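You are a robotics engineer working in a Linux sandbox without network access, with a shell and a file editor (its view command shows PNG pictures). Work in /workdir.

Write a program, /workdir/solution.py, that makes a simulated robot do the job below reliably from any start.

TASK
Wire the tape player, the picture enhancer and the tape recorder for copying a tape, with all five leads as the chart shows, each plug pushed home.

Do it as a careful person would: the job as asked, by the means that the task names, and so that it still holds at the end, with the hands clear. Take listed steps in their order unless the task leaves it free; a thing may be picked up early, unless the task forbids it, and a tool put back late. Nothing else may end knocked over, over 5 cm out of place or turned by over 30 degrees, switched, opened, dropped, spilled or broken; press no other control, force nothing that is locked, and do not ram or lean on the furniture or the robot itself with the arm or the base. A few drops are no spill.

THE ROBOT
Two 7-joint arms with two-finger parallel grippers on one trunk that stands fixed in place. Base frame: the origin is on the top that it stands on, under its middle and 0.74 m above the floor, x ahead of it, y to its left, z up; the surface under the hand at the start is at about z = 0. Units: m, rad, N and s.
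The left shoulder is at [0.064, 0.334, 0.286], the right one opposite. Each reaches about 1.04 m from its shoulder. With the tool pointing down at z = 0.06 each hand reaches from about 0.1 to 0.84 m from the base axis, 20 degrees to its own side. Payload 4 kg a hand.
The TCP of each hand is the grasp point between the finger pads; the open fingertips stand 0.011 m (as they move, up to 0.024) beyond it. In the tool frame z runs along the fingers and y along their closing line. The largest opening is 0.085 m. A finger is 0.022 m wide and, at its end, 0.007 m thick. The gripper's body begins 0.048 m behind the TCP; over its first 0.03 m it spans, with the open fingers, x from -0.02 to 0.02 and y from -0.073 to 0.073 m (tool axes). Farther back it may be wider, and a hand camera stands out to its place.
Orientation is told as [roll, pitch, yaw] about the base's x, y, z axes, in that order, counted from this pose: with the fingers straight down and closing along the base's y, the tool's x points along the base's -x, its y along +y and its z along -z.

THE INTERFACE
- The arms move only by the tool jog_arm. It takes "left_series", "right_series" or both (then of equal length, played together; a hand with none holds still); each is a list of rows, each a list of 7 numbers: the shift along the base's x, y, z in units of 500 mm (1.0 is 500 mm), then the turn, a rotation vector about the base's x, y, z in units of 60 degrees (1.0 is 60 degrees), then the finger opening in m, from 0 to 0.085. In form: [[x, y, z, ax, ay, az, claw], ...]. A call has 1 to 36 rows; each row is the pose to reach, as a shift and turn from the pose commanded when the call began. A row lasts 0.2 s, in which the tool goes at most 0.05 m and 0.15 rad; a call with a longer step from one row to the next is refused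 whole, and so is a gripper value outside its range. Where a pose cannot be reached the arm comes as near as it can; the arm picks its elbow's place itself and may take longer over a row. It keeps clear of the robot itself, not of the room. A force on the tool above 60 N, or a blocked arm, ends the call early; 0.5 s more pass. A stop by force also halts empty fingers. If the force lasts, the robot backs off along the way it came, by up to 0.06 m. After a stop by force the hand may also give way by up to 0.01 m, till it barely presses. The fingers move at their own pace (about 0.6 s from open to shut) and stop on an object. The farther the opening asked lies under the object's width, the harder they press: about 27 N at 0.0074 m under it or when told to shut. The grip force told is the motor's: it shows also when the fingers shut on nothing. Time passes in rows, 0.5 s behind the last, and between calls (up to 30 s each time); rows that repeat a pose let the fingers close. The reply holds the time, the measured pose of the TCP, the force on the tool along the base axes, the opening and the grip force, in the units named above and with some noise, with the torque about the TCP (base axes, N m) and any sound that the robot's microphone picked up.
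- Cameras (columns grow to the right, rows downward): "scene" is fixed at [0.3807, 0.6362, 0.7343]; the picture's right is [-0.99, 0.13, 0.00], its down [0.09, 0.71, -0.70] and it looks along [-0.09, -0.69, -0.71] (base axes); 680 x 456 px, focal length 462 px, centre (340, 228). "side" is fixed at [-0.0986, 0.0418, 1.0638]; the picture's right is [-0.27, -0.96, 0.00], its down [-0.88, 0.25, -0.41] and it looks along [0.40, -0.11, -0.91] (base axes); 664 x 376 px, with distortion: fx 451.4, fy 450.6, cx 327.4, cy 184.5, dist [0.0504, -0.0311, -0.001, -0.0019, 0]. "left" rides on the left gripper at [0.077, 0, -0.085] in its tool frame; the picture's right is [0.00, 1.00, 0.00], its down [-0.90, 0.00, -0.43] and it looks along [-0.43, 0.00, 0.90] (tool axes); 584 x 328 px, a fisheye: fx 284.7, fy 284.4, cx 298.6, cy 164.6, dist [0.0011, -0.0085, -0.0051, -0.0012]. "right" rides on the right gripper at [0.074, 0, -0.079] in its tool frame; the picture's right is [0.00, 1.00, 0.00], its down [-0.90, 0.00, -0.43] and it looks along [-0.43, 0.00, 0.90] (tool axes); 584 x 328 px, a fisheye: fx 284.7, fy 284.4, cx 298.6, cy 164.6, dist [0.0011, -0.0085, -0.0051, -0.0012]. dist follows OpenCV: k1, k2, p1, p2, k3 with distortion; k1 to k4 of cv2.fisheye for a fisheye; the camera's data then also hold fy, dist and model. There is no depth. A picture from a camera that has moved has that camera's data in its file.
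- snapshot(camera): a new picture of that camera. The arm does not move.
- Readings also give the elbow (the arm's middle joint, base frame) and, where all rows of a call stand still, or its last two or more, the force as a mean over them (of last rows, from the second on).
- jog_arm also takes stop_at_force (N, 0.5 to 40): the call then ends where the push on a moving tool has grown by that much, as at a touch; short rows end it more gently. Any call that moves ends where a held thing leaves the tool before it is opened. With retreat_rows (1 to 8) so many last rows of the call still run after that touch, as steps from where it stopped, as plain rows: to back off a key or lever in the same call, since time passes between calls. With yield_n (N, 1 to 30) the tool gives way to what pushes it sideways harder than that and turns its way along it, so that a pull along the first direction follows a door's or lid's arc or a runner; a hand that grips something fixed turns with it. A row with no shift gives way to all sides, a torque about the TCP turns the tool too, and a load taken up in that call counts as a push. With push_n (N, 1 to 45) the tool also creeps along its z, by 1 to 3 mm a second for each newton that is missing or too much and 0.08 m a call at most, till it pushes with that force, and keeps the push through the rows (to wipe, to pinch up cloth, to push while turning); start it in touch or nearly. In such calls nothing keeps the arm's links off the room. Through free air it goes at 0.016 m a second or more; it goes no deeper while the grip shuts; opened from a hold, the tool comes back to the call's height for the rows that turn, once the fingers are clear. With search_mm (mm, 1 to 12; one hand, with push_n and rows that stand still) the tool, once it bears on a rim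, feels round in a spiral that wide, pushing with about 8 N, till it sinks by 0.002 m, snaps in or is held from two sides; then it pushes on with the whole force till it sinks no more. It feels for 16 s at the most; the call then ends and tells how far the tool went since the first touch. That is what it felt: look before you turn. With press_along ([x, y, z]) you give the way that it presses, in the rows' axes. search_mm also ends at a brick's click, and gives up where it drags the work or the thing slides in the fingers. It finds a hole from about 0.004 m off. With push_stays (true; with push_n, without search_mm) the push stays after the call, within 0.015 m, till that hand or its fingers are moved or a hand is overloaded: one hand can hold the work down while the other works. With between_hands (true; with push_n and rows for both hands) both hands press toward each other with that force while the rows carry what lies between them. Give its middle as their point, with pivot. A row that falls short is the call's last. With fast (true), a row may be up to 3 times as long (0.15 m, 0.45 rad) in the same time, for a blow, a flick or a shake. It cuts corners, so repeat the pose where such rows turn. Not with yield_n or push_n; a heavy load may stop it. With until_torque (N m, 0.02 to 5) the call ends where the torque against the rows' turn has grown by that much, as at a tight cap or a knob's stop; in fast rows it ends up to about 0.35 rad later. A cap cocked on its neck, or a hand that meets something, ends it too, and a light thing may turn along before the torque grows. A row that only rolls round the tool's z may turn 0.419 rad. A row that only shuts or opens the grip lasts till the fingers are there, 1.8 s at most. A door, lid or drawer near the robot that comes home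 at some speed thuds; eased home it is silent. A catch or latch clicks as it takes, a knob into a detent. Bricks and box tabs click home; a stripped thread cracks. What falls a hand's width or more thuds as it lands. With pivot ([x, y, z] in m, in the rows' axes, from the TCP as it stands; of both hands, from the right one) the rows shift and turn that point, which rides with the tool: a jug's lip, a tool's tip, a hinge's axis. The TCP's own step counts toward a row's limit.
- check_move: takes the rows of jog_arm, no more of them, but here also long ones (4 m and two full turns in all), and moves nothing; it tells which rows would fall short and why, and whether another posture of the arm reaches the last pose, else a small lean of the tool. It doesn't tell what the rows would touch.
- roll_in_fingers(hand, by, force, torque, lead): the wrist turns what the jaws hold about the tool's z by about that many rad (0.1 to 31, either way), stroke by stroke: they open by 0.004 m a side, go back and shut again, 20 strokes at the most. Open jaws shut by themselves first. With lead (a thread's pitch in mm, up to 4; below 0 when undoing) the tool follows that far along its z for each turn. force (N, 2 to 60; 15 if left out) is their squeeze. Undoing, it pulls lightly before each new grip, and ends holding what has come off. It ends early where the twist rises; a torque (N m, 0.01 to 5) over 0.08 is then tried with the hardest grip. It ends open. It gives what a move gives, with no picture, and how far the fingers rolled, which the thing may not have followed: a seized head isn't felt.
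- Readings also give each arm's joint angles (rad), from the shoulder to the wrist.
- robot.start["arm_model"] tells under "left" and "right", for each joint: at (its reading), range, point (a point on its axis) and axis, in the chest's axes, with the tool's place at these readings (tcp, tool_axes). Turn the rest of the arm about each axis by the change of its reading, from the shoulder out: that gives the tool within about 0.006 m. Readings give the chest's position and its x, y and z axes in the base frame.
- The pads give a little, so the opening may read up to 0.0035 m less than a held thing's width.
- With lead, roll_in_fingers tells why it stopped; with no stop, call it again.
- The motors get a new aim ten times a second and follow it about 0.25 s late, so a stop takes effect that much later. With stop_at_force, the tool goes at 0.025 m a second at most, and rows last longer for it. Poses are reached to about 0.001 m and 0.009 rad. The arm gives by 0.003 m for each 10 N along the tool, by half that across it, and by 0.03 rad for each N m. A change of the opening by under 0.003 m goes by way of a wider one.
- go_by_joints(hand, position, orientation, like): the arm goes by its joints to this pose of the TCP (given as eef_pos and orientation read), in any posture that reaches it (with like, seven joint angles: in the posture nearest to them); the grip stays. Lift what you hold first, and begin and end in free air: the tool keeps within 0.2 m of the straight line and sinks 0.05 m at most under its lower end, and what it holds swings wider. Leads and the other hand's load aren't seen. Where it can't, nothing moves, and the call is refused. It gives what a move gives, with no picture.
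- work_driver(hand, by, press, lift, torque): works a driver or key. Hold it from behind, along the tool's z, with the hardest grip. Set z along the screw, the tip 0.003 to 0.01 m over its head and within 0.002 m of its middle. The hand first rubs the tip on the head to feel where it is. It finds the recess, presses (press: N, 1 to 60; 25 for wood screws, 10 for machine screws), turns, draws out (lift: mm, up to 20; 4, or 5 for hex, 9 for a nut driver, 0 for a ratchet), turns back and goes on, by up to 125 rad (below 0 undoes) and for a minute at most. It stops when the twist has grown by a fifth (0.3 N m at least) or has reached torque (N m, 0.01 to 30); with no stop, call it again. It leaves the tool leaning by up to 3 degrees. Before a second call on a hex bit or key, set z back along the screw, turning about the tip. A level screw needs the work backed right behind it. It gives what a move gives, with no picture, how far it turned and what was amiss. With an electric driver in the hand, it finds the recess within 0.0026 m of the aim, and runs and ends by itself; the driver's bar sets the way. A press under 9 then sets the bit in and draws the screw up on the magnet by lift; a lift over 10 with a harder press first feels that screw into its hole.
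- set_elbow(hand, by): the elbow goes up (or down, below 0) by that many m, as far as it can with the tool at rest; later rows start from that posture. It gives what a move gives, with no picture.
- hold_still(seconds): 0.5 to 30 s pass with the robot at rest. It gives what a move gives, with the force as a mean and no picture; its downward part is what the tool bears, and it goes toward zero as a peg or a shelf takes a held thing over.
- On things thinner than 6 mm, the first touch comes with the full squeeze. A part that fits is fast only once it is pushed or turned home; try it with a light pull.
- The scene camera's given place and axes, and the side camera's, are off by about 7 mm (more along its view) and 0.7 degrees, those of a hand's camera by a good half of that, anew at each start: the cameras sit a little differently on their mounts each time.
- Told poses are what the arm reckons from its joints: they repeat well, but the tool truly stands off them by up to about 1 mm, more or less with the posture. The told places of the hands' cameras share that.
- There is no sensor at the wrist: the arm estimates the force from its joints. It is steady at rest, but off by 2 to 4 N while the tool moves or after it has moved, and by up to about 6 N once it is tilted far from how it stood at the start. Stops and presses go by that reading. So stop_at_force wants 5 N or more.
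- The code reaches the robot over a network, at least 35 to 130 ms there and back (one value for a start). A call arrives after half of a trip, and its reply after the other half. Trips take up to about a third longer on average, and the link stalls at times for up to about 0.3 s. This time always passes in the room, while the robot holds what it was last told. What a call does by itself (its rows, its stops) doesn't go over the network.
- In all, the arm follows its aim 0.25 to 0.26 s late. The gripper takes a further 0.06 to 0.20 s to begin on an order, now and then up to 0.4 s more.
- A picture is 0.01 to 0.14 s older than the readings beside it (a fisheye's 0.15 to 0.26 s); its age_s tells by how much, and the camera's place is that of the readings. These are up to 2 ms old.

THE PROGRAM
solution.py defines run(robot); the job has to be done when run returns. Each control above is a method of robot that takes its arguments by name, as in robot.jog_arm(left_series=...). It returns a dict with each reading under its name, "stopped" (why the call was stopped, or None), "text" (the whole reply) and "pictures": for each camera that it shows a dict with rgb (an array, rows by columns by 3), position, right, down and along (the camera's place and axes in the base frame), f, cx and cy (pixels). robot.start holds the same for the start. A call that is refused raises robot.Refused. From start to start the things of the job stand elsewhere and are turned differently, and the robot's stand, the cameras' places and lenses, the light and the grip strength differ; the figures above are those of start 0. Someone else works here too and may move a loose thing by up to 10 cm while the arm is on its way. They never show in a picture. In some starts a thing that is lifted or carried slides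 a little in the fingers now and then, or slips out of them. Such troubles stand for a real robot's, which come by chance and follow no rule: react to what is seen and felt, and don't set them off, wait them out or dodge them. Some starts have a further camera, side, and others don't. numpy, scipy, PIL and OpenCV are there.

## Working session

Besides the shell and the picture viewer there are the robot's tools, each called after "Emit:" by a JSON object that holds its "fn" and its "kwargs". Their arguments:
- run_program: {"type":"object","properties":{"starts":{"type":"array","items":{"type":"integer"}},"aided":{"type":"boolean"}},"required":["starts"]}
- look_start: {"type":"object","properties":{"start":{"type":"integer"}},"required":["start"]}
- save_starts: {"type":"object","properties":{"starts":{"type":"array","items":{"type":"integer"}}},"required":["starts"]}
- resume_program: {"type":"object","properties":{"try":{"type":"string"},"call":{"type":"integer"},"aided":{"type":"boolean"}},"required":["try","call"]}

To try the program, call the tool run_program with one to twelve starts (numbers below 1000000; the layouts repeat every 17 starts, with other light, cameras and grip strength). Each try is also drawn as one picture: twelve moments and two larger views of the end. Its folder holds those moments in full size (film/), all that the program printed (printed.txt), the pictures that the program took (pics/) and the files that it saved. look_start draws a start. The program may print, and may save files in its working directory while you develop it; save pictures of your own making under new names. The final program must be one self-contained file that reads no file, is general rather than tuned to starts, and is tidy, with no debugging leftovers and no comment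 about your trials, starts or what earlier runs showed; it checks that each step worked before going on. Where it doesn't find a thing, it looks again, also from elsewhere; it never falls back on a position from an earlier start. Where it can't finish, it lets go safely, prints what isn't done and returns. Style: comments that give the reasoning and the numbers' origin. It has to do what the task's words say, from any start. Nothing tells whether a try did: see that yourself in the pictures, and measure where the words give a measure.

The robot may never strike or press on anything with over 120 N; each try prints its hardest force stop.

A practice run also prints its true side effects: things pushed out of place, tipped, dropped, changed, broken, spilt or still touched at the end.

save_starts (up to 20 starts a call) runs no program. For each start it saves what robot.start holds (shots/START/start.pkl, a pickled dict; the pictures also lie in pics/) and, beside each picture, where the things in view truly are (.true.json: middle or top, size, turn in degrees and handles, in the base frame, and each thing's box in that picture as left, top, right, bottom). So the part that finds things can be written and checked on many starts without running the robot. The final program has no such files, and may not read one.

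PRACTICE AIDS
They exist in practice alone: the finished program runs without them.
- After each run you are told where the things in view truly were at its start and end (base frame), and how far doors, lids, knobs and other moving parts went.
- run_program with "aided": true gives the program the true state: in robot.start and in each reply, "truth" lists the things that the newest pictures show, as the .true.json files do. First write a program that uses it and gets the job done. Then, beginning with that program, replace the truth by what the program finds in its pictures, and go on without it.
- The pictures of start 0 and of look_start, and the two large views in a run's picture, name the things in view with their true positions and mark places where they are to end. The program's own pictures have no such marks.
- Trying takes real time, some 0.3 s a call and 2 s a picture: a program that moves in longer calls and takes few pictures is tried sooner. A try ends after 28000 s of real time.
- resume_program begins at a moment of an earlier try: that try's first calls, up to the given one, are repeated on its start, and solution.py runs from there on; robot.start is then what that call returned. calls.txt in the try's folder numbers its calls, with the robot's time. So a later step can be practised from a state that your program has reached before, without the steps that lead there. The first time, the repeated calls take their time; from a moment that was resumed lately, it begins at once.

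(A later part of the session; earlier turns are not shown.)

Emit:
{"fn": "run_program", "kwargs": {"starts": [534,535,536,537,538,539,540,541,542,543,544,545]}}

```text
start 534: the program ran to its end; ended at 775 s after 339 calls; force stops 0; side effects: none; picture: runs/052_start534/film.png
truly, at the start (base frame, m): yellow lead middle [0.334, 0.213, 0.007]; yellow plug middle [0.368, 0.381, 0.006], turned -13.0 degrees; yellow plug middle [0.287, 0.048, 0.006], turned 162.0 degrees; green lead middle [0.382, -0.22, 0.002]; green plug middle [0.353, -0.051, 0.007], turned 15.0 degrees; green plug middle [0.41, -0.389, 0.007], turned 14.0 degrees; white lead middle [0.319, 0.029, 0.003]; white plug middle [0.305, 0.358, 0.006], turned -3.0 degrees; white plug middle [0.311, -0.298, 0.006], turned 169.0 degrees; red lead middle [0.315, -0.066, 0.002]; red plug middle [0.38, 0.257, 0.007], turned -13.0 degrees; red plug middle [0.279, -0.395, 0.007], turned 1.0 degrees; blue lead middle [0.218, 0.127, 0.002]; blue plug middle [0.19, 0.53, 0.007], turned 12.0 degrees; blue plug middle [0.246, -0.276, 0.006], turned 5.0 degrees; tape recorder middle [0.494, -0.186, 0.038], turned -88.0 degrees
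truly, at the end (base frame, m): yellow lead middle [0.467, 0.11, 0.168]; yellow plug middle [0.474, 0.183, 0.089], turned 49.0 degrees; yellow plug middle [0.438, 0.066, 0.075], turned 134.0 degrees; green lead middle [0.409, -0.081, 0.128]; green plug middle [0.443, 0.006, 0.074], turned 155.0 degrees; green plug middle [0.438, -0.113, 0.089], turned -56.0 degrees; white lead middle [0.399, 0.05, 0.11]; white plug middle [0.471, 0.282, 0.089], turned -36.0 degrees; white plug middle [0.44, -0.162, 0.09], turned -67.0 degrees; red lead middle [0.409, 0.009, 0.075]; red plug middle [0.472, 0.232, 0.089], turned -101.0 degrees; red plug middle [0.442, -0.213, 0.089], turned -76.0 degrees; blue lead middle [0.397, 0.043, 0.072]; blue plug middle [0.47, 0.332, 0.087], turned -108.0 degrees; blue plug middle [0.444, -0.263, 0.087], turned -156.0 degrees
All ten plugs are home.

start 535: the program ran to its end; ended at 799 s after 338 calls; force stops 0; side effects: none; picture: runs/052_start535/film.png
truly, at the start (base frame, m): yellow lead middle [0.365, 0.202, 0.002]; yellow plug middle [0.363, 0.373, 0.007], turned 13.0 degrees; yellow plug middle [0.367, 0.03, 0.007], turned 2.0 degrees; green lead middle [0.397, -0.167, 0.002]; green plug middle [0.41, 0.005, 0.007], turned 1.0 degrees; green plug middle [0.383, -0.338, 0.007], turned -1.0 degrees; white lead middle [0.311, -0.016, 0.002]; white plug middle [0.323, 0.313, 0.007], turned 113.0 degrees; white plug middle [0.301, -0.347, 0.007], turned 0.0 degrees; red lead middle [0.349, -0.092, 0.003]; red plug middle [0.274, 0.222, 0.006], turned 29.0 degrees; red plug middle [0.378, -0.421, 0.006], turned -175.0 degrees; blue lead middle [0.247, -0.119, 0.002]; blue plug middle [0.239, 0.285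, 0.007], turned 9.0 degrees; blue plug middle [0.255, -0.523, 0.006], turned 2.0 degrees; tape player middle [0.503, 0.208, 0.038], turned -84.0 degrees
truly, at the end (base frame, m): yellow lead middle [0.463, 0.094, 0.107]; yellow plug middle [0.458, 0.129, 0.09], turned 15.0 degrees; yellow plug middle [0.484, 0.016, 0.074], turned -13.0 degrees; green lead middle [0.433, -0.109, 0.144]; green plug middle [0.486, -0.044, 0.074], turned 8.0 degrees; green plug middle [0.453, -0.175, 0.09], turned 59.0 degrees; white lead middle [0.406, 0.001, 0.075]; white plug middle [0.448, 0.228, 0.089], turned -98.0 degrees; white plug middle [0.457, -0.225, 0.089], turned -71.0 degrees; red lead middle [0.415, -0.051, 0.077]; red plug middle [0.453, 0.178, 0.089], turned -110.0 degrees; red plug middle [0.46, -0.276, 0.089], turned -86.0 degrees; blue lead middle [0.404, -0.029, 0.069]; blue plug middle [0.443, 0.278, 0.087], turned -102.0 degrees; blue plug middle [0.464, -0.325, 0.087], turned -102.0 degrees
All ten plugs are home.

start 536: the program ran to its end; ended at 689 s after 277 calls; force stops 0; side effects: none; picture: runs/052_start536/film.png
truly, at the start (base frame, m): yellow lead middle [0.36, 0.13, 0.002]; yellow plug middle [0.394, 0.296, 0.007], turned -21.0 degrees; yellow plug middle [0.357, -0.041, 0.007], turned 4.0 degrees; green lead middle [0.326, -0.28, 0.003]; green plug middle [0.352, -0.113, 0.007], turned -82.0 degrees; green plug middle [0.34, -0.449, 0.007], turned 130.0 degrees; white lead middle [0.34, 0.072, 0.002]; white plug middle [0.342, 0.404, 0.007], turned -2.0 degrees; white plug middle [0.341, -0.26, 0.006], turned 1.0 degrees; red lead middle [0.289, -0.004, 0.002]; red plug middle [0.303, 0.327, 0.007],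 turned 0.0 degrees; red plug middle [0.275, -0.335, 0.007], turned 4.0 degrees; blue lead middle [0.215, -0.087, 0.002]; blue plug middle [0.227, 0.317, 0.007], turned 7.0 degrees; blue plug middle [0.202, -0.491, 0.006], turned -1.0 degrees; wiring chart middle [0.674, -0.057, 0.186], turned -90.0 degrees
truly, at the end (base frame, m): yellow lead middle [0.443, 0.062, 0.126]; yellow plug middle [0.443, 0.101, 0.089], turned -127.0 degrees; yellow plug middle [0.438, -0.03, 0.074], turned 54.0 degrees; green lead middle [0.444, -0.154, 0.169]; green plug middle [0.441, -0.089, 0.074], turned 91.0 degrees; green plug middle [0.465, -0.225, 0.089], turned -55.0 degrees; white lead middle [0.407, -0.029, 0.094]; white plug middle [0.446, 0.201, 0.089], turned -114.0 degrees; white plug middle [0.465, -0.275, 0.089], turned 168.0 degrees; red lead middle [0.411, -0.081, 0.089]; red plug middle [0.444, 0.151, 0.089], turned -117.0 degrees; red plug middle [0.465, -0.325, 0.089], turned 174.0 degrees; blue lead middle [0.416, -0.063, 0.072]; blue plug middle [0.447, 0.251, 0.087], turned -82.0 degrees; blue plug middle [0.465, -0.375, 0.087], turned -146.0 degrees
All ten plugs are home.

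start 537: the program ran to its end; ended at 899 s after 363 calls; force stops 0; side effects: none; picture: runs/052_start537/film.png
truly, at the start (base frame, m): yellow lead middle [0.37, 0.25, 0.002]; yellow plug middle [0.37, 0.422, 0.007], turned 3.0 degrees; yellow plug middle [0.37, 0.078, 0.007], turned 4.0 degrees; green lead middle [0.361, -0.157, 0.002]; green plug middle [0.342, 0.014, 0.007], turned 18.0 degrees; green plug middle [0.375, -0.328, 0.007], turned 7.0 degrees; white lead middle [0.339, 0.124, 0.002]; white plug middle [0.285, 0.451, 0.007], turned -172.0 degrees; white plug middle [0.398, -0.203, 0.007], turned 8.0 degrees; red lead middle [0.247, 0.029, 0.002]; red plug middle [0.193, 0.356, 0.007], turned 12.0 degrees; red plug middle [0.3, -0.298, 0.007], turned 17.0 degrees; blue lead middle [0.309, -0.078, 0.002]; blue plug middle [0.295, 0.326, 0.007], turned 10.0 degrees; blue plug middle [0.323, -0.481, 0.006], turned 3.0 degrees; tape player middle [0.508, 0.268, 0.038], turned -98.0 degrees
truly, at the end (base frame, m): yellow lead middle [0.476, 0.125, 0.167]; yellow plug middle [0.445, 0.201, 0.089], turned -25.0 degrees; yellow plug middle [0.481, 0.065, 0.074], turned -87.0 degrees; green lead middle [0.456, -0.064, 0.167]; green plug middle [0.479, 0.005, 0.074], turned 94.0 degrees; green plug middle [0.465, -0.128, 0.089], turned -83.0 degrees; white lead middle [0.443, 0.06, 0.101]; white plug middle [0.466, -0.178, 0.089], turned -87.0 degrees; white plug middle [0.458, 0.3, 0.09], turned 130.0 degrees; red lead middle [0.43, 0.01, 0.091]; red plug middle [0.452, 0.25, 0.089], turned -77.0 degrees; red plug middle [0.467, -0.228, 0.089], turned -69.0 degrees; blue lead middle [0.42, 0.034, 0.07]; blue plug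 middle [0.465, 0.349, 0.087], turned -108.0 degrees; blue plug middle [0.469, -0.278, 0.087], turned -51.0 degrees
Setback: the fingers are 0.0 mm apart, which is no proper hold.
All ten plugs are home.

start 538: the program ran to its end; ended at 629 s after 272 calls; force stops 0; side effects: none; picture: runs/052_start538/film.png
truly, at the start (base frame, m): yellow lead middle [0.371, 0.212, 0.002]; yellow plug middle [0.363, 0.383, 0.007], turned 6.0 degrees; yellow plug middle [0.38, 0.04, 0.007], turned 8.0 degrees; green lead middle [0.346, -0.175, 0.002]; green plug middle [0.338, -0.004, 0.007], turned 9.0 degrees; green plug middle [0.355, -0.347, 0.007], turned 7.0 degrees; white lead middle [0.309, 0.059, 0.002]; white plug middle [0.292, 0.39, 0.007], turned 17.0 degrees; white plug middle [0.325, -0.272, 0.006], turned 4.0 degrees; red lead middle [0.219, 0.01, 0.002]; red plug middle [0.164, 0.336, 0.007], turned 13.0 degrees; red plug middle [0.282, -0.315, 0.007], turned 6.0 degrees; blue lead middle [0.252, -0.109, 0.003]; blue plug middle [0.21, 0.275, 0.006], turned 31.0 degrees; blue plug middle [0.202, -0.503, 0.006], turned 176.0 degrees; tape player middle [0.512, 0.226, 0.038], turned -90.0 degrees
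truly, at the end (base frame, m): yellow lead middle [0.451, 0.074, 0.169]; yellow plug middle [0.46, 0.151, 0.089], turned -122.0 degrees; yellow plug middle [0.465, 0.015, 0.074], turned 124.0 degrees; green lead middle [0.434, -0.108, 0.168]; green plug middle [0.465, -0.045, 0.074], turned 93.0 degrees; green plug middle [0.435, -0.177, 0.089], turned -70.0 degrees; white lead middle [0.417, 0.013, 0.076]; white plug middle [0.459, 0.25, 0.089], turned -87.0 degrees; white plug middle [0.435, -0.227, 0.089], turned -70.0 degrees; red lead middle [0.409, -0.027, 0.079]; red plug middle [0.459, 0.2, 0.089], turned -108.0 degrees; red plug middle [0.436, -0.277, 0.089], turned 179.0 degrees; blue lead middle [0.408, -0.018, 0.073]; blue plug middle [0.459, 0.301, 0.087], turned -97.0 degrees; blue plug middle [0.436, -0.327, 0.087], turned -115.0 degrees
All ten plugs are home.

start 539: the program ran to its end; ended at 690 s after 302 calls; force stops 0; side effects: none; picture: runs/052_start539/film.png
truly, at the start (base frame, m): yellow lead middle [0.363, 0.226, 0.002]; yellow plug middle [0.353, 0.397, 0.007], turned 7.0 degrees; yellow plug middle [0.373, 0.054, 0.007], turned 8.0 degrees; green lead middle [0.388, -0.181, 0.002]; green plug middle [0.393, -0.009, 0.007], turned 3.0 degrees; green plug middle [0.382, -0.352, 0.007], turned 2.0 degrees; white lead middle [0.318, 0.107, 0.002]; white plug middle [0.312, 0.438, 0.007], turned 8.0 degrees; white plug middle [0.325, -0.225, 0.006], turned 2.0 degrees; red lead middle [0.221, 0.012, 0.003]; red plug middle [0.258, 0.341, 0.006], turned -4.0 degrees; red plug middle [0.192, -0.317, 0.006], turned 177.0 degrees; blue lead middle [0.2, -0.066, 0.002]; blue plug middle [0.136, 0.328,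 0.007], turned 12.0 degrees; blue plug middle [0.225, -0.457, 0.006], turned -14.0 degrees; tape player middle [0.518, 0.22, 0.038], turned -90.0 degrees
truly, at the end (base frame, m): yellow lead middle [0.45, 0.079, 0.17]; yellow plug middle [0.465, 0.145, 0.089], turned -94.0 degrees; yellow plug middle [0.462, 0.036, 0.074], turned 101.0 degrees; green lead middle [0.435, -0.098, 0.162]; green plug middle [0.463, -0.024, 0.075], turned 149.0 degrees; green plug middle [0.461, -0.155, 0.089], turned -74.0 degrees; white lead middle [0.423, 0.024, 0.077]; white plug middle [0.465, 0.245, 0.089], turned -94.0 degrees; white plug middle [0.458, -0.205, 0.09], turned -64.0 degrees; red lead middle [0.417, -0.023, 0.08]; red plug middle [0.465, 0.195, 0.089], turned -100.0 degrees; red plug middle [0.455, -0.254, 0.09], turned 169.0 degrees; blue lead middle [0.405, -0.009, 0.07]; blue plug middle [0.465, 0.295, 0.087], turned -108.0 degrees; blue plug middle [0.451, -0.304, 0.087], turned -67.0 degrees
All ten plugs are home.

start 540: the program ran to its end; ended at 961 s after 427 calls; force stops 0; side effects: none; picture: runs/052_start540/film.png
truly, at the start (base frame, m): yellow lead middle [0.32, 0.084, 0.007]; yellow plug middle [0.342, 0.254, 0.006], turned -7.0 degrees; yellow plug middle [0.284, -0.084, 0.007], turned 170.0 degrees; green lead middle [0.334, -0.156, 0.004]; green plug middle [0.288, 0.009, 0.006], turned 19.0 degrees; green plug middle [0.364, -0.325, 0.006], turned -171.0 degrees; white lead middle [0.364, -0.101, 0.003]; white plug middle [0.293, 0.223, 0.006], turned 7.0 degrees; white plug middle [0.423, -0.426, 0.007], turned 50.0 degrees; red lead middle [0.335, 0.074, 0.002]; red plug middle [0.383, 0.4, 0.007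], turned -5.0 degrees; red plug middle [0.28, -0.25, 0.007], turned 173.0 degrees; blue lead middle [0.269, 0.023, 0.002]; blue plug middle [0.264, 0.427, 0.007], turned 8.0 degrees; blue plug middle [0.275, -0.381, 0.006], turned 2.0 degrees; tape player middle [0.502, 0.211, 0.038], turned -96.0 degrees
truly, at the end (base frame, m): yellow lead middle [0.44, 0.066, 0.092]; yellow plug middle [0.442, 0.142, 0.089], turned -41.0 degrees; yellow plug middle [0.475, 0.014, 0.074], turned 166.0 degrees; green lead middle [0.455, -0.113, 0.167]; green plug middle [0.475, -0.046, 0.074], turned 37.0 degrees; green plug middle [0.459, -0.192, 0.089], turned -55.0 degrees; white lead middle [0.43, -0.005, 0.091]; white plug middle [0.452, 0.241, 0.09], turned 105.0 degrees; white plug middle [0.466, -0.241, 0.089], turned 125.0 degrees; red lead middle [0.433, -0.038, 0.101]; red plug middle [0.447, 0.192, 0.089], turned -33.0 degrees; red plug middle [0.474, -0.292, 0.09], turned -77.0 degrees; blue lead middle [0.42, -0.02, 0.082]; blue plug middle [0.457, 0.291, 0.087], turned -110.0 degrees; blue plug middle [0.48, -0.34, 0.087], turned 176.0 degrees
Setback: the plug did not snap in.
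All ten plugs are home.

start 541: the program ran to its end; ended at 743 s after 306 calls; force stops 0; side effects: none; picture: runs/052_start541/film.png
truly, at the start (base frame, m): yellow lead middle [0.303, 0.319, 0.002]; yellow plug middle [0.315, 0.491, 0.007], turned -1.0 degrees; yellow plug middle [0.292, 0.148, 0.007], turned 1.0 degrees; green lead middle [0.306, -0.152, 0.002]; green plug middle [0.352, 0.013, 0.007], turned -10.0 degrees; green plug middle [0.261, -0.318, 0.007], turned -12.0 degrees; white lead middle [0.255, 0.18, 0.002]; white plug middle [0.262, 0.511, 0.007], turned 6.0 degrees; white plug middle [0.248, -0.152, 0.006], turned 0.0 degrees; red lead middle [0.231, 0.006, 0.002]; red plug middle [0.238, 0.337, 0.007], turned 1.0 degrees; red plug middle [0.224, -0.326, 0.007], turned 6.0 degrees; blue lead middle [0.188, 0.019, 0.002]; blue plug middle [0.234, 0.42, 0.007], turned 2.0 degrees; blue plug middle [0.142, -0.382, 0.006], turned -6.0 degrees; tape player middle [0.46, 0.318, 0.038], turned -89.0 degrees
truly, at the end (base frame, m): yellow lead middle [0.457, 0.187, 0.147]; yellow plug middle [0.409, 0.242, 0.089], turned 17.0 degrees; yellow plug middle [0.438, 0.108, 0.074], turned -50.0 degrees; green lead middle [0.392, -0.022, 0.147]; green plug middle [0.451, 0.049, 0.074], turned 149.0 degrees; green plug middle [0.411, -0.084, 0.089], turned -73.0 degrees; white lead middle [0.376, 0.103, 0.083]; white plug middle [0.407, 0.341, 0.09], turned 67.0 degrees; white plug middle [0.412, -0.134, 0.089], turned 131.0 degrees; red lead middle [0.376, 0.053, 0.077]; red plug middle [0.408, 0.291, 0.089], turned -111.0 degrees; red plug middle [0.413, -0.184, 0.089], turned -80.0 degrees; blue lead middle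 [0.368, 0.072, 0.068]; blue plug middle [0.406, 0.391, 0.087], turned -89.0 degrees; blue plug middle [0.414, -0.234, 0.087], turned -48.0 degrees
Setback: the plug is not where it was measured.
All ten plugs are home.

start 542: the program ran to its end; ended at 1113 s after 487 calls; force stops 0; side effects: none; picture: runs/052_start542/film.png
truly, at the start (base frame, m): yellow lead middle [0.33, 0.181, 0.002]; yellow plug middle [0.327, 0.353, 0.007], turned 5.0 degrees; yellow plug middle [0.334, 0.009, 0.007], turned 6.0 degrees; green lead middle [0.26, -0.286, 0.002]; green plug middle [0.241, -0.117, 0.007], turned 8.0 degrees; green plug middle [0.277, -0.455, 0.007], turned 4.0 degrees; white lead middle [0.276, -0.061, 0.003]; white plug middle [0.282, 0.268, 0.006], turned 171.0 degrees; white plug middle [0.285, -0.391, 0.006], turned 3.0 degrees; red lead middle [0.263, -0.152, 0.003]; red plug middle [0.293, 0.176, 0.006], turned -2.0 degrees; red plug middle [0.237, -0.473, 0.006], turned -167.0 degrees; blue lead middle [0.216, -0.016, 0.002]; blue plug middle [0.238, 0.387, 0.007], turned 5.0 degrees; blue plug middle [0.194, -0.42, 0.006], turned -2.0 degrees; tape recorder middle [0.441, -0.286, 0.038], turned -91.0 degrees
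truly, at the end (base frame, m): yellow lead middle [0.376, 0.06, 0.15]; yellow plug middle [0.388, 0.101, 0.091], turned -116.0 degrees; yellow plug middle [0.409, -0.03, 0.075], turned 88.0 degrees; green lead middle [0.39, -0.175, 0.099]; green plug middle [0.421, -0.089, 0.074], turned -108.0 degrees; green plug middle [0.39, -0.21, 0.089], turned 174.0 degrees; white lead middle [0.367, -0.004, 0.075]; white plug middle [0.389, -0.26, 0.089], turned 119.0 degrees; white plug middle [0.387, 0.2, 0.089], turned -130.0 degrees; red lead middle [0.382, -0.057, 0.112]; red plug middle [0.387, 0.15, 0.089], turned -42.0 degrees; red plug middle [0.387, -0.31, 0.089], turned 24.0 degrees; blue lead middle [0.34, -0.062, 0.067]; blue plug middle [0.387, 0.25, 0.087], turned -104.0 degrees; blue plug middle [0.386, -0.36, 0.087], turned -108.0 degrees
Setback: the lead is caught.
Setback: the arm has no room for that move.
All ten plugs are home.

start 543: the program ran to its end; ended at 908 s after 436 calls; force stops 0; side effects: none; picture: runs/052_start543/film.png
truly, at the start (base frame, m): yellow lead middle [0.362, 0.202, 0.002]; yellow plug middle [0.372, 0.374, 0.007], turned 0.0 degrees; yellow plug middle [0.353, 0.031, 0.007], turned 2.0 degrees; green lead middle [0.36, -0.263, 0.002]; green plug middle [0.376, -0.092, 0.007], turned 0.0 degrees; green plug middle [0.344, -0.434, 0.007], turned -2.0 degrees; white lead middle [0.421, 0.119, 0.002]; white plug middle [0.448, 0.449, 0.007], turned 174.0 degrees; white plug middle [0.394, -0.211, 0.006], turned -3.0 degrees; red lead middle [0.249, 0.045, 0.002]; red plug middle [0.296, 0.372, 0.006], turned -11.0 degrees; red plug middle [0.192, -0.278, 0.007], turned 173.0 degrees; blue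 lead middle [0.238, -0.08, 0.003]; blue plug middle [0.219, 0.312, 0.007], turned 160.0 degrees; blue plug middle [0.299, -0.472, 0.006], turned 6.0 degrees; tape player middle [0.512, 0.223, 0.038], turned -89.0 degrees
truly, at the end (base frame, m): yellow lead middle [0.476, 0.076, 0.168]; yellow plug middle [0.489, 0.162, 0.089], turned -105.0 degrees; yellow plug middle [0.478, 0.012, 0.074], turned 178.0 degrees; green lead middle [0.455, -0.113, 0.169]; green plug middle [0.475, -0.048, 0.074], turned 99.0 degrees; green plug middle [0.464, -0.182, 0.089], turned -71.0 degrees; white lead middle [0.448, 0.019, 0.087]; white plug middle [0.497, 0.261, 0.09], turned -91.0 degrees; white plug middle [0.464, -0.232, 0.089], turned 170.0 degrees; red lead middle [0.438, -0.031, 0.077]; red plug middle [0.493, 0.211, 0.089], turned -95.0 degrees; red plug middle [0.464, -0.282, 0.089], turned -87.0 degrees; blue lead middle [0.442, -0.009, 0.083]; blue plug middle [0.502, 0.311, 0.087], turned 84.0 degrees; blue plug middle [0.465, -0.332, 0.087], turned 96.0 degrees
All ten plugs are home.

start 544: the program ran to its end; ended at 1118 s after 452 calls; force stops 0; side effects: none; picture: runs/052_start544/film.png
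truly, at the start (base frame, m): yellow lead middle [0.276, 0.15, 0.002]; yellow plug middle [0.28, 0.322, 0.007], turned 2.0 degrees; yellow plug middle [0.271, -0.022, 0.007], turned 3.0 degrees; green lead middle [0.322, -0.346, 0.002]; green plug middle [0.272, -0.182, 0.007], turned -169.0 degrees; green plug middle [0.374, -0.51, 0.007], turned 22.0 degrees; white lead middle [0.183, -0.064, 0.002]; white plug middle [0.169, 0.26, 0.006], turned -180.0 degrees; white plug middle [0.196, -0.389, 0.006], turned -7.0 degrees; red lead middle [0.197, -0.066, 0.003]; red plug middle [0.224, 0.264, 0.007], turned 58.0 degrees; red plug middle [0.165, -0.395, 0.007], turned -7.0 degrees; blue lead middle [0.15, -0.168, 0.003]; blue plug middle [0.09, 0.23, 0.006], turned 8.0 degrees; blue plug middle [0.203, -0.567, 0.006], turned -173.0 degrees; wiring chart middle [0.578, -0.094, 0.186], turned -88.0 degrees
truly, at the end (base frame, m): yellow lead middle [0.338, -0.032, 0.168]; yellow plug middle [0.36, 0.034, 0.089], turned -121.0 degrees; yellow plug middle [0.357, -0.083, 0.074], turned 136.0 degrees; green lead middle [0.367, -0.215, 0.168]; green plug middle [0.358, -0.143, 0.074], turned -65.0 degrees; green plug middle [0.37, -0.289, 0.089], turned -71.0 degrees; white lead middle [0.326, -0.104, 0.074]; white plug middle [0.355, 0.134, 0.089], turned -117.0 degrees; white plug middle [0.382, -0.337, 0.089], turned -55.0 degrees; red lead middle [0.329, -0.145, 0.078]; red plug middle [0.357, 0.084, 0.089], turned -117.0 degrees; red plug middle [0.395, -0.385, 0.089], turned -155.0 degrees; blue lead middle [0.328, -0.133, 0.077]; blue plug middle [0.352, 0.184, 0.087], turned -128.0 degrees; blue plug middle [0.408, -0.433, 0.087], turned -129.0 degrees
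Setback: the arm has no room for that move.
All ten plugs are home.

start 545: the program ran to its end; ended at 744 s after 305 calls; force stops 0; side effects: none; picture: runs/052_start545/film.png
truly, at the start (base frame, m): yellow lead middle [0.269, 0.042, 0.002]; yellow plug middle [0.292, 0.213, 0.007], turned 167.0 degrees; yellow plug middle [0.246, -0.128, 0.007], turned -6.0 degrees; green lead middle [0.293, -0.271, 0.002]; green plug middle [0.301, -0.099, 0.007], turned 3.0 degrees; green plug middle [0.285, -0.442, 0.007], turned 1.0 degrees; white lead middle [0.297, 0.014, 0.002]; white plug middle [0.333, 0.343, 0.006], turned 174.0 degrees; white plug middle [0.252, -0.315, 0.006], turned -7.0 degrees; red lead middle [0.212, -0.041, 0.002]; red plug middle [0.24, 0.29, 0.007], turned 0.0 degrees; red plug middle [0.153, -0.365, 0.007], turned -20.0 degrees; blue lead middle [0.237, -0.061, 0.002]; blue plug middle [0.288, 0.34, 0.007], turned 5.0 degrees; blue plug middle [0.186, -0.461, 0.006], turned -10.0 degrees; tape recorder middle [0.462, -0.285, 0.038], turned -90.0 degrees
truly, at the end (base frame, m): yellow lead middle [0.397, 0.0, 0.169]; yellow plug middle [0.413, 0.077, 0.089], turned -98.0 degrees; yellow plug middle [0.396, -0.037, 0.074], turned 164.0 degrees; green lead middle [0.391, -0.146, 0.171]; green plug middle [0.396, -0.097, 0.075], turned 80.0 degrees; green plug middle [0.409, -0.21, 0.089], turned -54.0 degrees; white lead middle [0.367, -0.034, 0.08]; white plug middle [0.403, 0.176, 0.089], turned -99.0 degrees; white plug middle [0.409, -0.26, 0.089], turned -138.0 degrees; red lead middle [0.359, -0.082, 0.079]; red plug middle [0.408, 0.127, 0.089], turned -99.0 degrees; red plug middle [0.409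, -0.311, 0.089], turned 149.0 degrees; blue lead middle [0.352, -0.067, 0.073]; blue plug middle [0.398, 0.226, 0.087], turned -96.0 degrees; blue plug middle [0.409, -0.361, 0.087], turned -117.0 degrees
All ten plugs are home.
```

View /workdir/runs/052_start542/film.png

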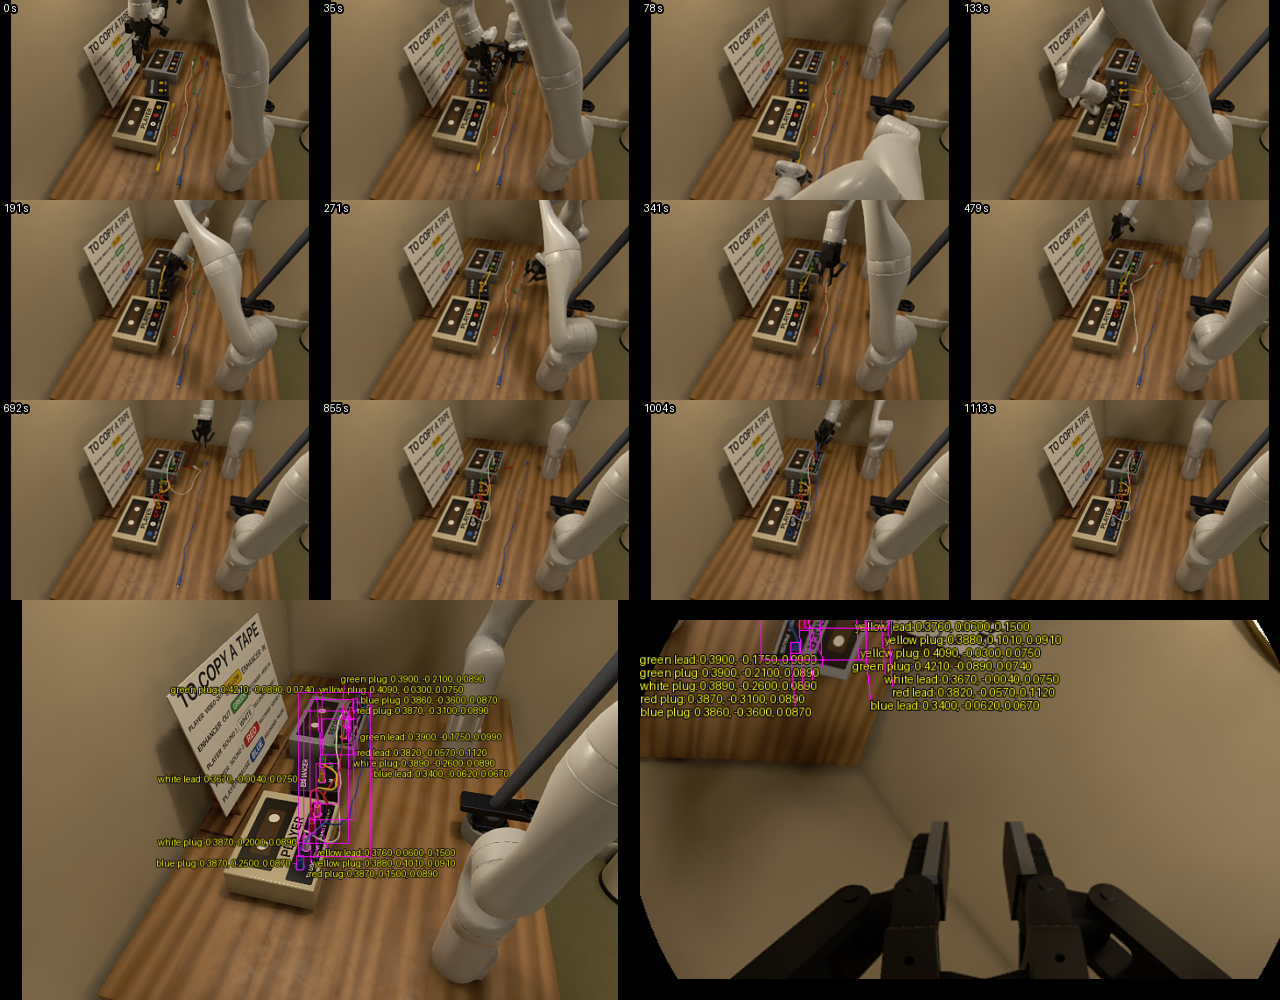

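```bash
cd /workdir && cp solution.py old/solution_052.py && cp -r src old/src_052; cat runs/052_start542/calls.txt | awk '{printf "%s:%s:%s  ", $1, $2, substr($4,1,1)} END {print ""}' | fold -w 200; cat src/40_sockets.py | sed -n 95,215p; sed -n 1,105p src/50_leads.py
```

```text
1:1.4:j  2:3.0:j  3:5.2:j  4:6.0:j  5:6.0:s  6:8.3:j  7:9.1:j  8:9.2:s  9:11.9:j  10:12.6:j  11:12.7:s  12:15.7:j  13:17.2:j  14:17.3:s  15:20.8:j  16:23.3:j  17:24.1:j  18:24.1:s  19:26.8:j  20:29.4:
j  21:30.1:j  22:30.2:s  23:32.3:j  24:33.1:j  25:33.1:s  26:35.4:j  27:36.1:j  28:36.2:s  29:39.4:j  30:40.2:j  31:40.5:s  32:43.4:j  33:44.9:j  34:44.9:s  35:48.2:g  36:48.9:j  37:49.0:s  38:52.0:j 
 39:52.8:j  40:52.9:s  41:55.8:g  42:58.4:g  43:61.3:j  44:62.1:j  45:62.1:s  46:64.8:j  47:65.5:j  48:65.6:s  49:71.3:j  50:72.7:j  51:72.8:s  52:74.9:j  53:76.1:j  54:77.8:j  55:82.6:j  56:84.4:j  5
7:85.7:j  58:88.1:j  59:89.5:j  60:90.2:j  61:90.2:s  62:93.2:j  63:93.9:j  64:94.0:s  65:98.1:j  66:100.9:j  67:104.8:g  68:106.3:j  69:107.2:j  70:107.3:s  71:109.5:j  72:110.8:j  73:116.4:j  74:132
.9:j  75:133.0:s  76:134.0:j  77:137.8:j  78:139.2:j  79:140.9:j  80:142.9:j  81:144.2:j  82:147.5:j  83:148.3:j  84:148.4:s  85:151.5:j  86:152.2:j  87:152.3:s  88:157.2:j  89:158.0:j  90:158.0:s  91
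:161.5:j  92:164.7:j  93:165.4:j  94:165.5:s  95:171.2:j  96:175.2:j  97:177.7:j  98:177.8:s  99:179.9:j  100:181.3:j  101:184.8:j  102:191.2:j  103:191.3:s  104:192.3:j  105:196.2:j  106:197.6:j  107
:199.2:j  108:201.5:j  109:203.1:j  110:207.8:j  111:208.5:j  112:208.6:s  113:212.7:g  114:214.2:j  115:214.3:s  116:220.5:j  117:224.7:g  118:228.6:j  119:231.7:g  120:233.4:j  121:233.4:s  122:235.
6:j  123:236.8:j  124:241.1:j  125:254.8:j  126:254.9:s  127:255.9:j  128:260.2:j  129:261.5:j  130:263.1:j  131:265.4:j  132:266.6:j  133:271.0:j  134:271.7:j  135:271.8:s  136:275.4:j  137:276.2:j  
138:276.3:s  139:282.4:j  140:285.2:j  141:287.2:g  142:289.2:j  143:289.3:s  144:291.5:j  145:292.8:j  146:296.6:j  147:304.1:j  148:304.2:s  149:305.1:j  150:308.9:j  151:310.2:j  152:311.8:j  153:3
15.1:j  154:317.1:g  155:323.9:g  156:325.2:g  157:326.0:j  158:326.0:s  159:329.9:j  160:333.2:j  161:334.0:j  162:334.0:s  163:341.1:j  164:343.8:j  165:346.0:j  166:347.5:j  167:353.1:j  168:361.6:
j  169:363.5:j  170:364.9:j  171:367.4:j  172:370.5:j  173:373.4:j  174:374.2:j  175:374.3:s  176:376.6:j  177:377.3:j  178:377.4:s  179:382.8:j  180:386.1:j  181:389.7:j  182:392.4:j  183:392.4:s  18
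4:394.6:j  185:395.8:j  186:400.1:j  187:408.5:j  188:408.6:s  189:409.6:j  190:413.4:j  191:414.7:j  192:416.3:j  193:419.0:j  194:423.3:j  195:424.0:j  196:424.1:s  197:427.2:j  198:430.1:j  199:432
.8:g  200:433.6:j  201:433.6:s  202:437.6:j  203:440.8:j  204:443.1:g  205:443.9:j  206:443.9:s  207:448.1:j  208:448.8:j  209:448.9:s  210:451.0:j  211:451.8:j  212:451.8:s  213:454.6:j  214:455.4:j 
 215:455.4:s  216:458.7:j  217:461.7:j  218:462.4:j  219:462.5:s  220:464.3:j  221:465.0:j  222:465.1:s  223:467.8:j  224:468.6:j  225:468.6:s  226:471.9:j  227:474.5:j  228:475.2:j  229:475.3:s  230:
479.2:j  231:484.4:j  232:488.7:j  233:489.5:j  234:489.5:s  235:493.3:j  236:494.0:j  237:494.1:s  238:497.4:j  239:499.9:j  240:500.7:j  241:500.7:s  242:504.7:j  243:505.5:j  244:505.5:s  245:510.2
:j  246:510.9:j  247:511.0:s  248:515.9:j  249:520.5:g  250:524.5:g  251:527.1:j  252:529.8:j  253:530.5:j  254:530.6:s  255:536.9:j  256:540.6:g  257:543.0:g  258:545.5:g  259:547.2:g  260:550.7:g  2
61:553.1:j  262:554.2:j  263:554.3:s  264:556.5:j  265:557.9:j  266:562.2:j  267:587.4:j  268:587.4:s  269:588.4:j  270:592.2:j  271:593.5:j  272:595.1:j  273:597.4:j  274:598.6:j  275:600.4:j  276:60
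1.2:j  277:601.4:s  278:605.2:j  279:606.0:j  280:606.2:s  281:612.5:j  282:616.8:j  283:620.9:j  284:623.3:g  285:625.7:j  286:627.1:j  287:627.1:s  288:629.3:j  289:630.7:j  290:635.0:j  291:656.0:j
  292:663.8:j  293:668.2:j  294:669.4:j  295:670.5:j  296:673.1:j  297:676.6:g  298:677.9:g  299:680.7:g  300:683.0:g  301:685.7:j  302:688.3:j  303:689.1:j  304:689.1:s  305:691.8:j  306:694.3:j  307
:695.1:j  308:695.1:s  309:700.5:g  310:701.3:j  311:701.3:s  312:703.8:j  313:704.6:j  314:704.7:s  315:708.1:j  316:708.8:j  317:708.9:s  318:711.9:j  319:712.6:j  320:712.7:s  321:714.8:j  322:715.
6:j  323:715.6:s  324:718.4:g  325:719.2:j  326:719.2:s  327:720.9:j  328:721.6:j  329:721.6:s  330:724.9:j  331:725.6:j  332:725.8:s  333:730.0:j  334:730.7:j  335:730.8:s  336:732.8:j  337:733.6:j  
338:733.6:s  339:736.2:j  340:737.0:j  341:737.0:s  342:740.4:j  343:741.1:j  344:741.2:s  345:743.6:j  346:744.4:j  347:744.5:s  348:749.8:j  349:752.7:g  350:756.0:j  351:758.8:j  352:761.1:j  353:7
61.1:s  354:763.4:j  355:764.9:j  356:769.2:j  357:794.6:j  358:794.6:s  359:795.7:j  360:799.6:j  361:801.0:j  362:802.6:j  363:804.9:j  364:808.4:j  365:811.1:j  366:813.5:j  367:814.4:j  368:816.6:
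j  369:817.7:j  370:819.1:j  371:820.9:j  372:823.0:j  373:825.2:g  374:827.0:g  375:828.8:g  376:831.4:g  377:834.4:j  378:837.9:j  379:838.6:j  380:838.6:s  381:843.0:j  382:847.0:j  383:847.8:j  38
4:847.8:s  385:854.7:j  386:858.9:j  387:862.7:j  388:865.0:j  389:865.0:s  390:867.4:j  391:868.7:j  392:872.8:j  393:878.0:j  394:878.3:s  395:879.3:j  396:883.3:j  397:884.6:j  398:886.2:j  399:889
.0:j  400:890.1:j  401:894.0:j  402:897.7:j  403:898.4:j  404:898.5:s  405:901.1:j  406:901.9:j  407:902.0:s  408:907.2:j  409:910.6:j  410:913.6:g  411:915.1:j  412:915.2:s  413:917.4:j  414:918.7:j 
 415:926.9:j  416:937.0:j  417:937.1:s  418:938.4:j  419:942.5:j  420:943.9:j  421:945.5:j  422:948.0:j  423:949.1:j  424:953.2:j  425:953.9:j  426:954.0:s  427:959.1:j  428:963.1:j  429:965.5:g  430:
966.2:j  431:966.3:s  432:972.6:j  433:975.0:g  434:977.1:g  435:978.6:g  436:982.0:g  437:984.5:j  438:984.6:s  439:986.8:j  440:988.1:j  441:995.0:j  442:1003.9:j  443:1004.0:s  444:1005.2:j  445:10
09.2:j  446:1016.4:j  447:1017.2:j  448:1018.5:j  449:1020.9:j  450:1023.9:j  451:1024.6:j  452:1024.6:s  453:1027.9:j  454:1028.7:j  455:1028.7:s  456:1030.8:j  457:1033.4:g  458:1034.1:j  459:1034.2
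:s  460:1038.8:g  461:1044.2:g  462:1046.5:j  463:1046.6:s  464:1048.8:j  465:1049.9:j  466:1056.8:j  467:1065.4:j  468:1065.4:s  469:1066.8:j  470:1070.7:j  471:1072.1:j  472:1073.8:j  473:1076.2:j  
474:1079.4:j  475:1082.3:j  476:1085.2:g  477:1085.9:j  478:1086.0:s  479:1089.8:j  480:1090.5:j  481:1090.6:s  482:1101.9:g  483:1102.6:j  484:1102.7:s  485:1105.9:j  486:1109.6:g  487:1112.7:j  
        return None
    spokes, least = compass(64), 0.62
    centre = np.array(guess, float)
    for reach in (0.007, 0.003, 0.002):
        radii = RING_RADIUS + np.arange(-reach, reach, 0.0002)
        rgb = view.colour_at(centre + spokes[:, None] * radii[:, None])
        fall = -ndimage.gaussian_filter1d(rgb.max(2), 2, axis=1, order=1, mode="nearest")
        weight = np.maximum(fall - 0.6 * fall.max(1, keepdims=True), 0) + 1e-9
        weight *= np.abs(np.arange(len(radii)) - fall.argmax(1)[:, None]) < 8
        edge = centre + spokes * (weight @ radii / weight.sum(1))[:, None]
        edge = edge[fall.max(1) > 1.0]
        if len(edge) < least * len(spokes):
            return None
        grid = np.linspace(-reach, reach, 21)
        tries = centre + np.stack(np.meshgrid(grid, grid, [0.0]), -1).reshape(-1, 3)
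        votes = ramp(np.abs(norm(edge - tries[:, None]) - RING_RADIUS), 0.0012, 0).sum(1)
        centre, radius = tries[votes.argmax()], RING_RADIUS
        for tolerance in (0.001, 0.0006, 0.0005):
            near = edge[np.abs(norm(edge - centre) - radius) < tolerance]
            rows = np.r_[np.c_[unit(near - centre)[:, :2], np.ones(len(near))], [[0, 0, 2]]]
            step = np.linalg.lstsq(rows, np.r_[norm(near - centre) - RING_RADIUS, 0], rcond=None)[0]
            centre, radius = centre + [*step[:2], 0], RING_RADIUS + step[2]
    return centre if len(near) >= least * len(spokes) else None


def sight_rings(view, device):
    """The device's rings that show in their own colour within 7 mm of where they should be:
    {label: pixel}. A white one also tells the camera's colour cast."""
    found = {}
    for label, (colour, _) in device.sockets.items():
        centre = ring_centre(view, device.socket(label))
        if centre is None:
            continue
        rgb = ring_paint(view, centre)
        if ring_colour(rgb) == colour:
            found[label] = view.project(centre)
            if colour == "white" and 100 < rgb.max() < 225:
                view.camera.whites.append(rgb * view.white / rgb[1])
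    return found


def seen_empty(view, foot):
    """Whether the socket shows an even ring that is darker by a good third inside and all round.
    A plug's barrel covers the hole and a part of the ring."""
    slip = np.linspace(-0.0015, 0.0015, 5)
    centres = foot + np.stack(np.meshgrid(slip, slip, [0.0]), -1).reshape(-1, 1, 3)
    hole, ring, outside = (view.colour_at(centres + radius * compass(24))
                           for radius in (0.0012, 0.0075, 0.0145))
    colour = np.median(ring, 1)
    uneven = np.percentile(np.abs(ring - colour[:, None]).max(2), 85, axis=1)
    dark = np.maximum(hole.max(2).mean(1), np.percentile(outside.max(2), 75, axis=1))
    return ring_size(view, foot) > 5 and (dark + uneven < 0.65 * colour.max(1)).any()


class Tracker:
    """Keeps the devices' places and the hand cameras' mounts up to date: a Kalman filter over
    the rings in every picture. As the hands turn, an error of a mount turns with them and an
    error of a place does not, which tells the two apart."""

    MOUNT_DOUBT = np.array([0.005] * 3 + [0.007] * 3)     # as the robot's description gives it
    POSTURE_DOUBT = np.array([0.0005] * 3 + [0.002] * 3)  # likewise; anew in each picture
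    PLACE_DOUBT = np.array([0.02, 0.02, 0.15])            # of a device that is newly found
    PIXEL_DOUBT = 0.4

    def __init__(self, cameras, devices):
        self.cameras, self.devices = cameras, devices
        names = [*cameras, *devices]
        sizes = [6] * len(cameras) + [3] * len(devices)
        self.slots = dict(zip(names, np.split(np.arange(sum(sizes)), np.cumsum(sizes))))
        self.state = np.append(np.zeros(6 * len(cameras)), [d.place for d in devices.values()])
        self.cov = np.diag(np.r_[np.tile(self.MOUNT_DOUBT, len(cameras)),
                                 np.tile(self.PLACE_DOUBT, len(devices))] ** 2)

    def adopt(self, state):
        for name, camera in self.cameras.items():
            error = state[self.slots[name]]
            camera.correction = pose(error[:3], turn(error[3:]))
        for name in self.devices:
            self.devices[name] = Device(name, *state[self.slots[name]])

    def reset(self, device):
        """The device may have moved, and is thought to be at this place."""
        self.state, self.cov = self.afresh(device.name, device.place)
        self.adopt(self.state)

    def afresh(self, name, place):
        state, cov, own = self.state.copy(), self.cov.copy(), self.slots[name]
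        state[own], cov[own], cov[:, own] = place, 0, 0
        cov[own, own] = self.PLACE_DOUBT ** 2
        return state, cov

    def sure_of(self, name):
        return (np.sqrt(np.diag(self.cov))[self.slots[name]] < self.PLACE_DOUBT / 4).all()

    def learn(self, view):
        for name in self.devices:
            device = self.devices[name]
            sockets = np.array([device.socket(label) for label in device.sockets])
            expected = (view.shows(sockets) & (ring_size(view, sockets) > 3.5)).sum()
            found = sight_rings(view, device)
            if expected >= 2 and len(found) <= expected / 2:
                # Someone may have moved it, by 0.1 m at the most.
                moved = fit_device(name, find_rings(view, device.size[2]), near=device)
                anew = sight_rings(view, moved) if moved else {}
                if len(anew) > max(1, len(found)):
                    device, found = moved, anew
            # One ring may be a mistake; two or more that agree on another place are not.
            groups = [group for size in (len(found), len(found) - 1) if size >= min(2, len(found))
                      for group in itertools.combinations(found, size)]
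            for place, least in ((None, 1), (device.place, 2)):
                if any(len(group) >= least and self.update(view, name, group, found, place)
                       for group in groups):
                    break

    def update(self, view, name, labels, pixels, new_place):
        """Takes the rings in, unless they miss by more than the doubts allow."""
        own, state, cov = self.slots[name], self.state, self.cov.copy()
        if new_place is not None:
            state, cov = self.afresh(name, new_place)
        cov[own, own] += np.array([0.0001, 0.0001, 0.0007]) ** 2   # cables tug at the devices



# ---------------------------------------------------------------------------------------------
# Plugs and cables
# ---------------------------------------------------------------------------------------------

LEAST_MATCH = 0.3      # what a plug gets that shows three of its outline's five sides well
CABLE_STEP = 0.006     # between the points of a traced cable


@dataclass
class Plug:
    colour: str
    centre: np.ndarray    # of the barrel
    axis: np.ndarray      # toward the pin
    match: float = 0.0

    def point(self, behind):
        """The point on the axis that lies so far behind the barrel's face."""
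        return self.centre + np.multiply.outer(BARREL_LENGTH / 2 - np.asarray(behind), self.axis)

    @property
    def tail(self):
        return self.point([PLUG_LENGTH - CABLE_STEP, PLUG_LENGTH])

    def towed(self, place, arched=True):
        """Where it ends when the lead's other plug is taken to the place. Standing in a socket,
        that one takes up 0.12 m of the cable in an arch."""
        pull, free = flat(place - self.centre), CABLE_LENGTH[self.colour] - 0.12 * arched
        return self.centre + unit(pull) * max(0, norm(pull) - free)


def plug_outline():
    """Points on a plug's outline: how far along the axis and across it each lies, how far a
    round end bulges there when seen head on, and the outward direction (along, across).
    With them, how each point counts toward one of the outline's five sides."""
    half, radius, points = BARREL_LENGTH / 2, BARREL_RADIUS, []
    for side, sign in enumerate((-1, 1)):
        points += [(a, sign * radius, 0, 0, sign, side) for a in np.linspace(-0.011, 0.011, 7)]
        points += [(-half - a, sign * r, 0, 0, sign, 2 + side)
                   for a, r in ((0.004, 0.0042), (0.007, 0.0038), (0.010, 0.0034))]
        points += [(-half, sign * 0.0058, -0.003, -0.92, sign * 0.4, 2 + side)]
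        points += [(half, sign * b, np.sqrt(radius ** 2 - b * b), 0.97, sign * 0.25, 4)
                   for b in (0.003, 0.0038, 0.0046)]
    *points, side = np.array(points).T
    shares = side[:, None] == np.arange(5)
    return points, shares / shares.sum(0)


OUTLINE, OUTLINE_SHARES = plug_outline()


def plug_match(views, colour, centres, axes, reach):
    """How well plugs at these places explain the pictures: the fall of the lead's colour from
    `reach` inside the outline to as far outside. The root makes every side count."""
    along, across, bulge, out_along, out_across = OUTLINE
    total = 0
    for view in views:
        sight = unit(centres - view.eye)
        side = unit(np.cross(axes, sight))
        ahead, head_on = np.cross(sight, side), np.abs((axes * sight).sum(1, keepdims=True))
        edge = (centres[:, None] + axes[:, None] * along[:, None] + side[:, None] * across[:, None]
                + (ahead * head_on)[:, None] * bulge[:, None])
        out = reach * (ahead[:, None] * out_along[:, None] + side[:, None] * out_across[:, None])
        fall = view.like(colour, edge - out) - view.like(colour, edge + out)
        total = total + np.sqrt(np.maximum(np.minimum(fall, 0.9) @ OUTLINE_SHARES, 0)).mean(1)
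    return (total / len(views)) ** 2


def refine_plug(views, plug, lying=False):
    """Fits a plug to the pictures by a narrowing random search; a lying one keeps its height."""
    random, centre, axis = np.random.default_rng(0), plug.centre, plug.axis
    free = np.array([1, 1, 0 if lying else 1])
    for spread in np.geomspace(1, 0.06, 12):
        centres = centre + 0.0025 * spread * random.normal(size=(120, 3)) * free
        axes = unit(axis + 0.18 * spread * random.normal(size=(120, 3)) * free)
        centres[0], axes[0] = centre, axis
        match = plug_match(views, plug.colour, centres, axes, 0.001 + 0.002 * spread)
        best = np.argsort(-match)[:6]
        centre, axis = centres[best].mean(0), unit(axes[best].mean(0))
    plug = Plug(plug.colour, centre, axis)
    # Rings and print can make up a part of the outline, but do not fill its whole length.
    spine = plug.point(np.linspace(0.002, 0.042, 21))
    filled = np.mean([np.percentile(view.like(plug.colour, spine), 25) for view in views])
    outlined = plug_match(views, plug.colour, centre[None], axis[None], 0.0028)[0]
    return replace(plug, match=min(outlined, 1.2 * filled))


def doubt(plug, room):
    """What comes off a free plug's match for where it is. Up on the devices, rings and arching
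    cables can pass for a part of a plug, and print for more of a white one."""
    for foot in map(room.socket, room.seated):
        if segment_distance(plug.centre, foot, foot + 0.06 * EZ) < 0.018:
            return 1.0
    return (plug.centre[2] > 0.035) * (0.22 if plug.colour == "white" else 0.12)


def best_fits(views, guesses, room, lying=False):
    guesses = sorted(guesses, key=lambda guess: doubt(guess, room) - guess.match)[:8]
    plugs = [refine_plug(views, guess, lying) for guess in guesses]
    return [replace(plug, match=plug.match - doubt(plug, room)) for plug in plugs]


def surface(room, low, high, cell, above):
    """A grid of points just above the table and the devices' tops."""
```

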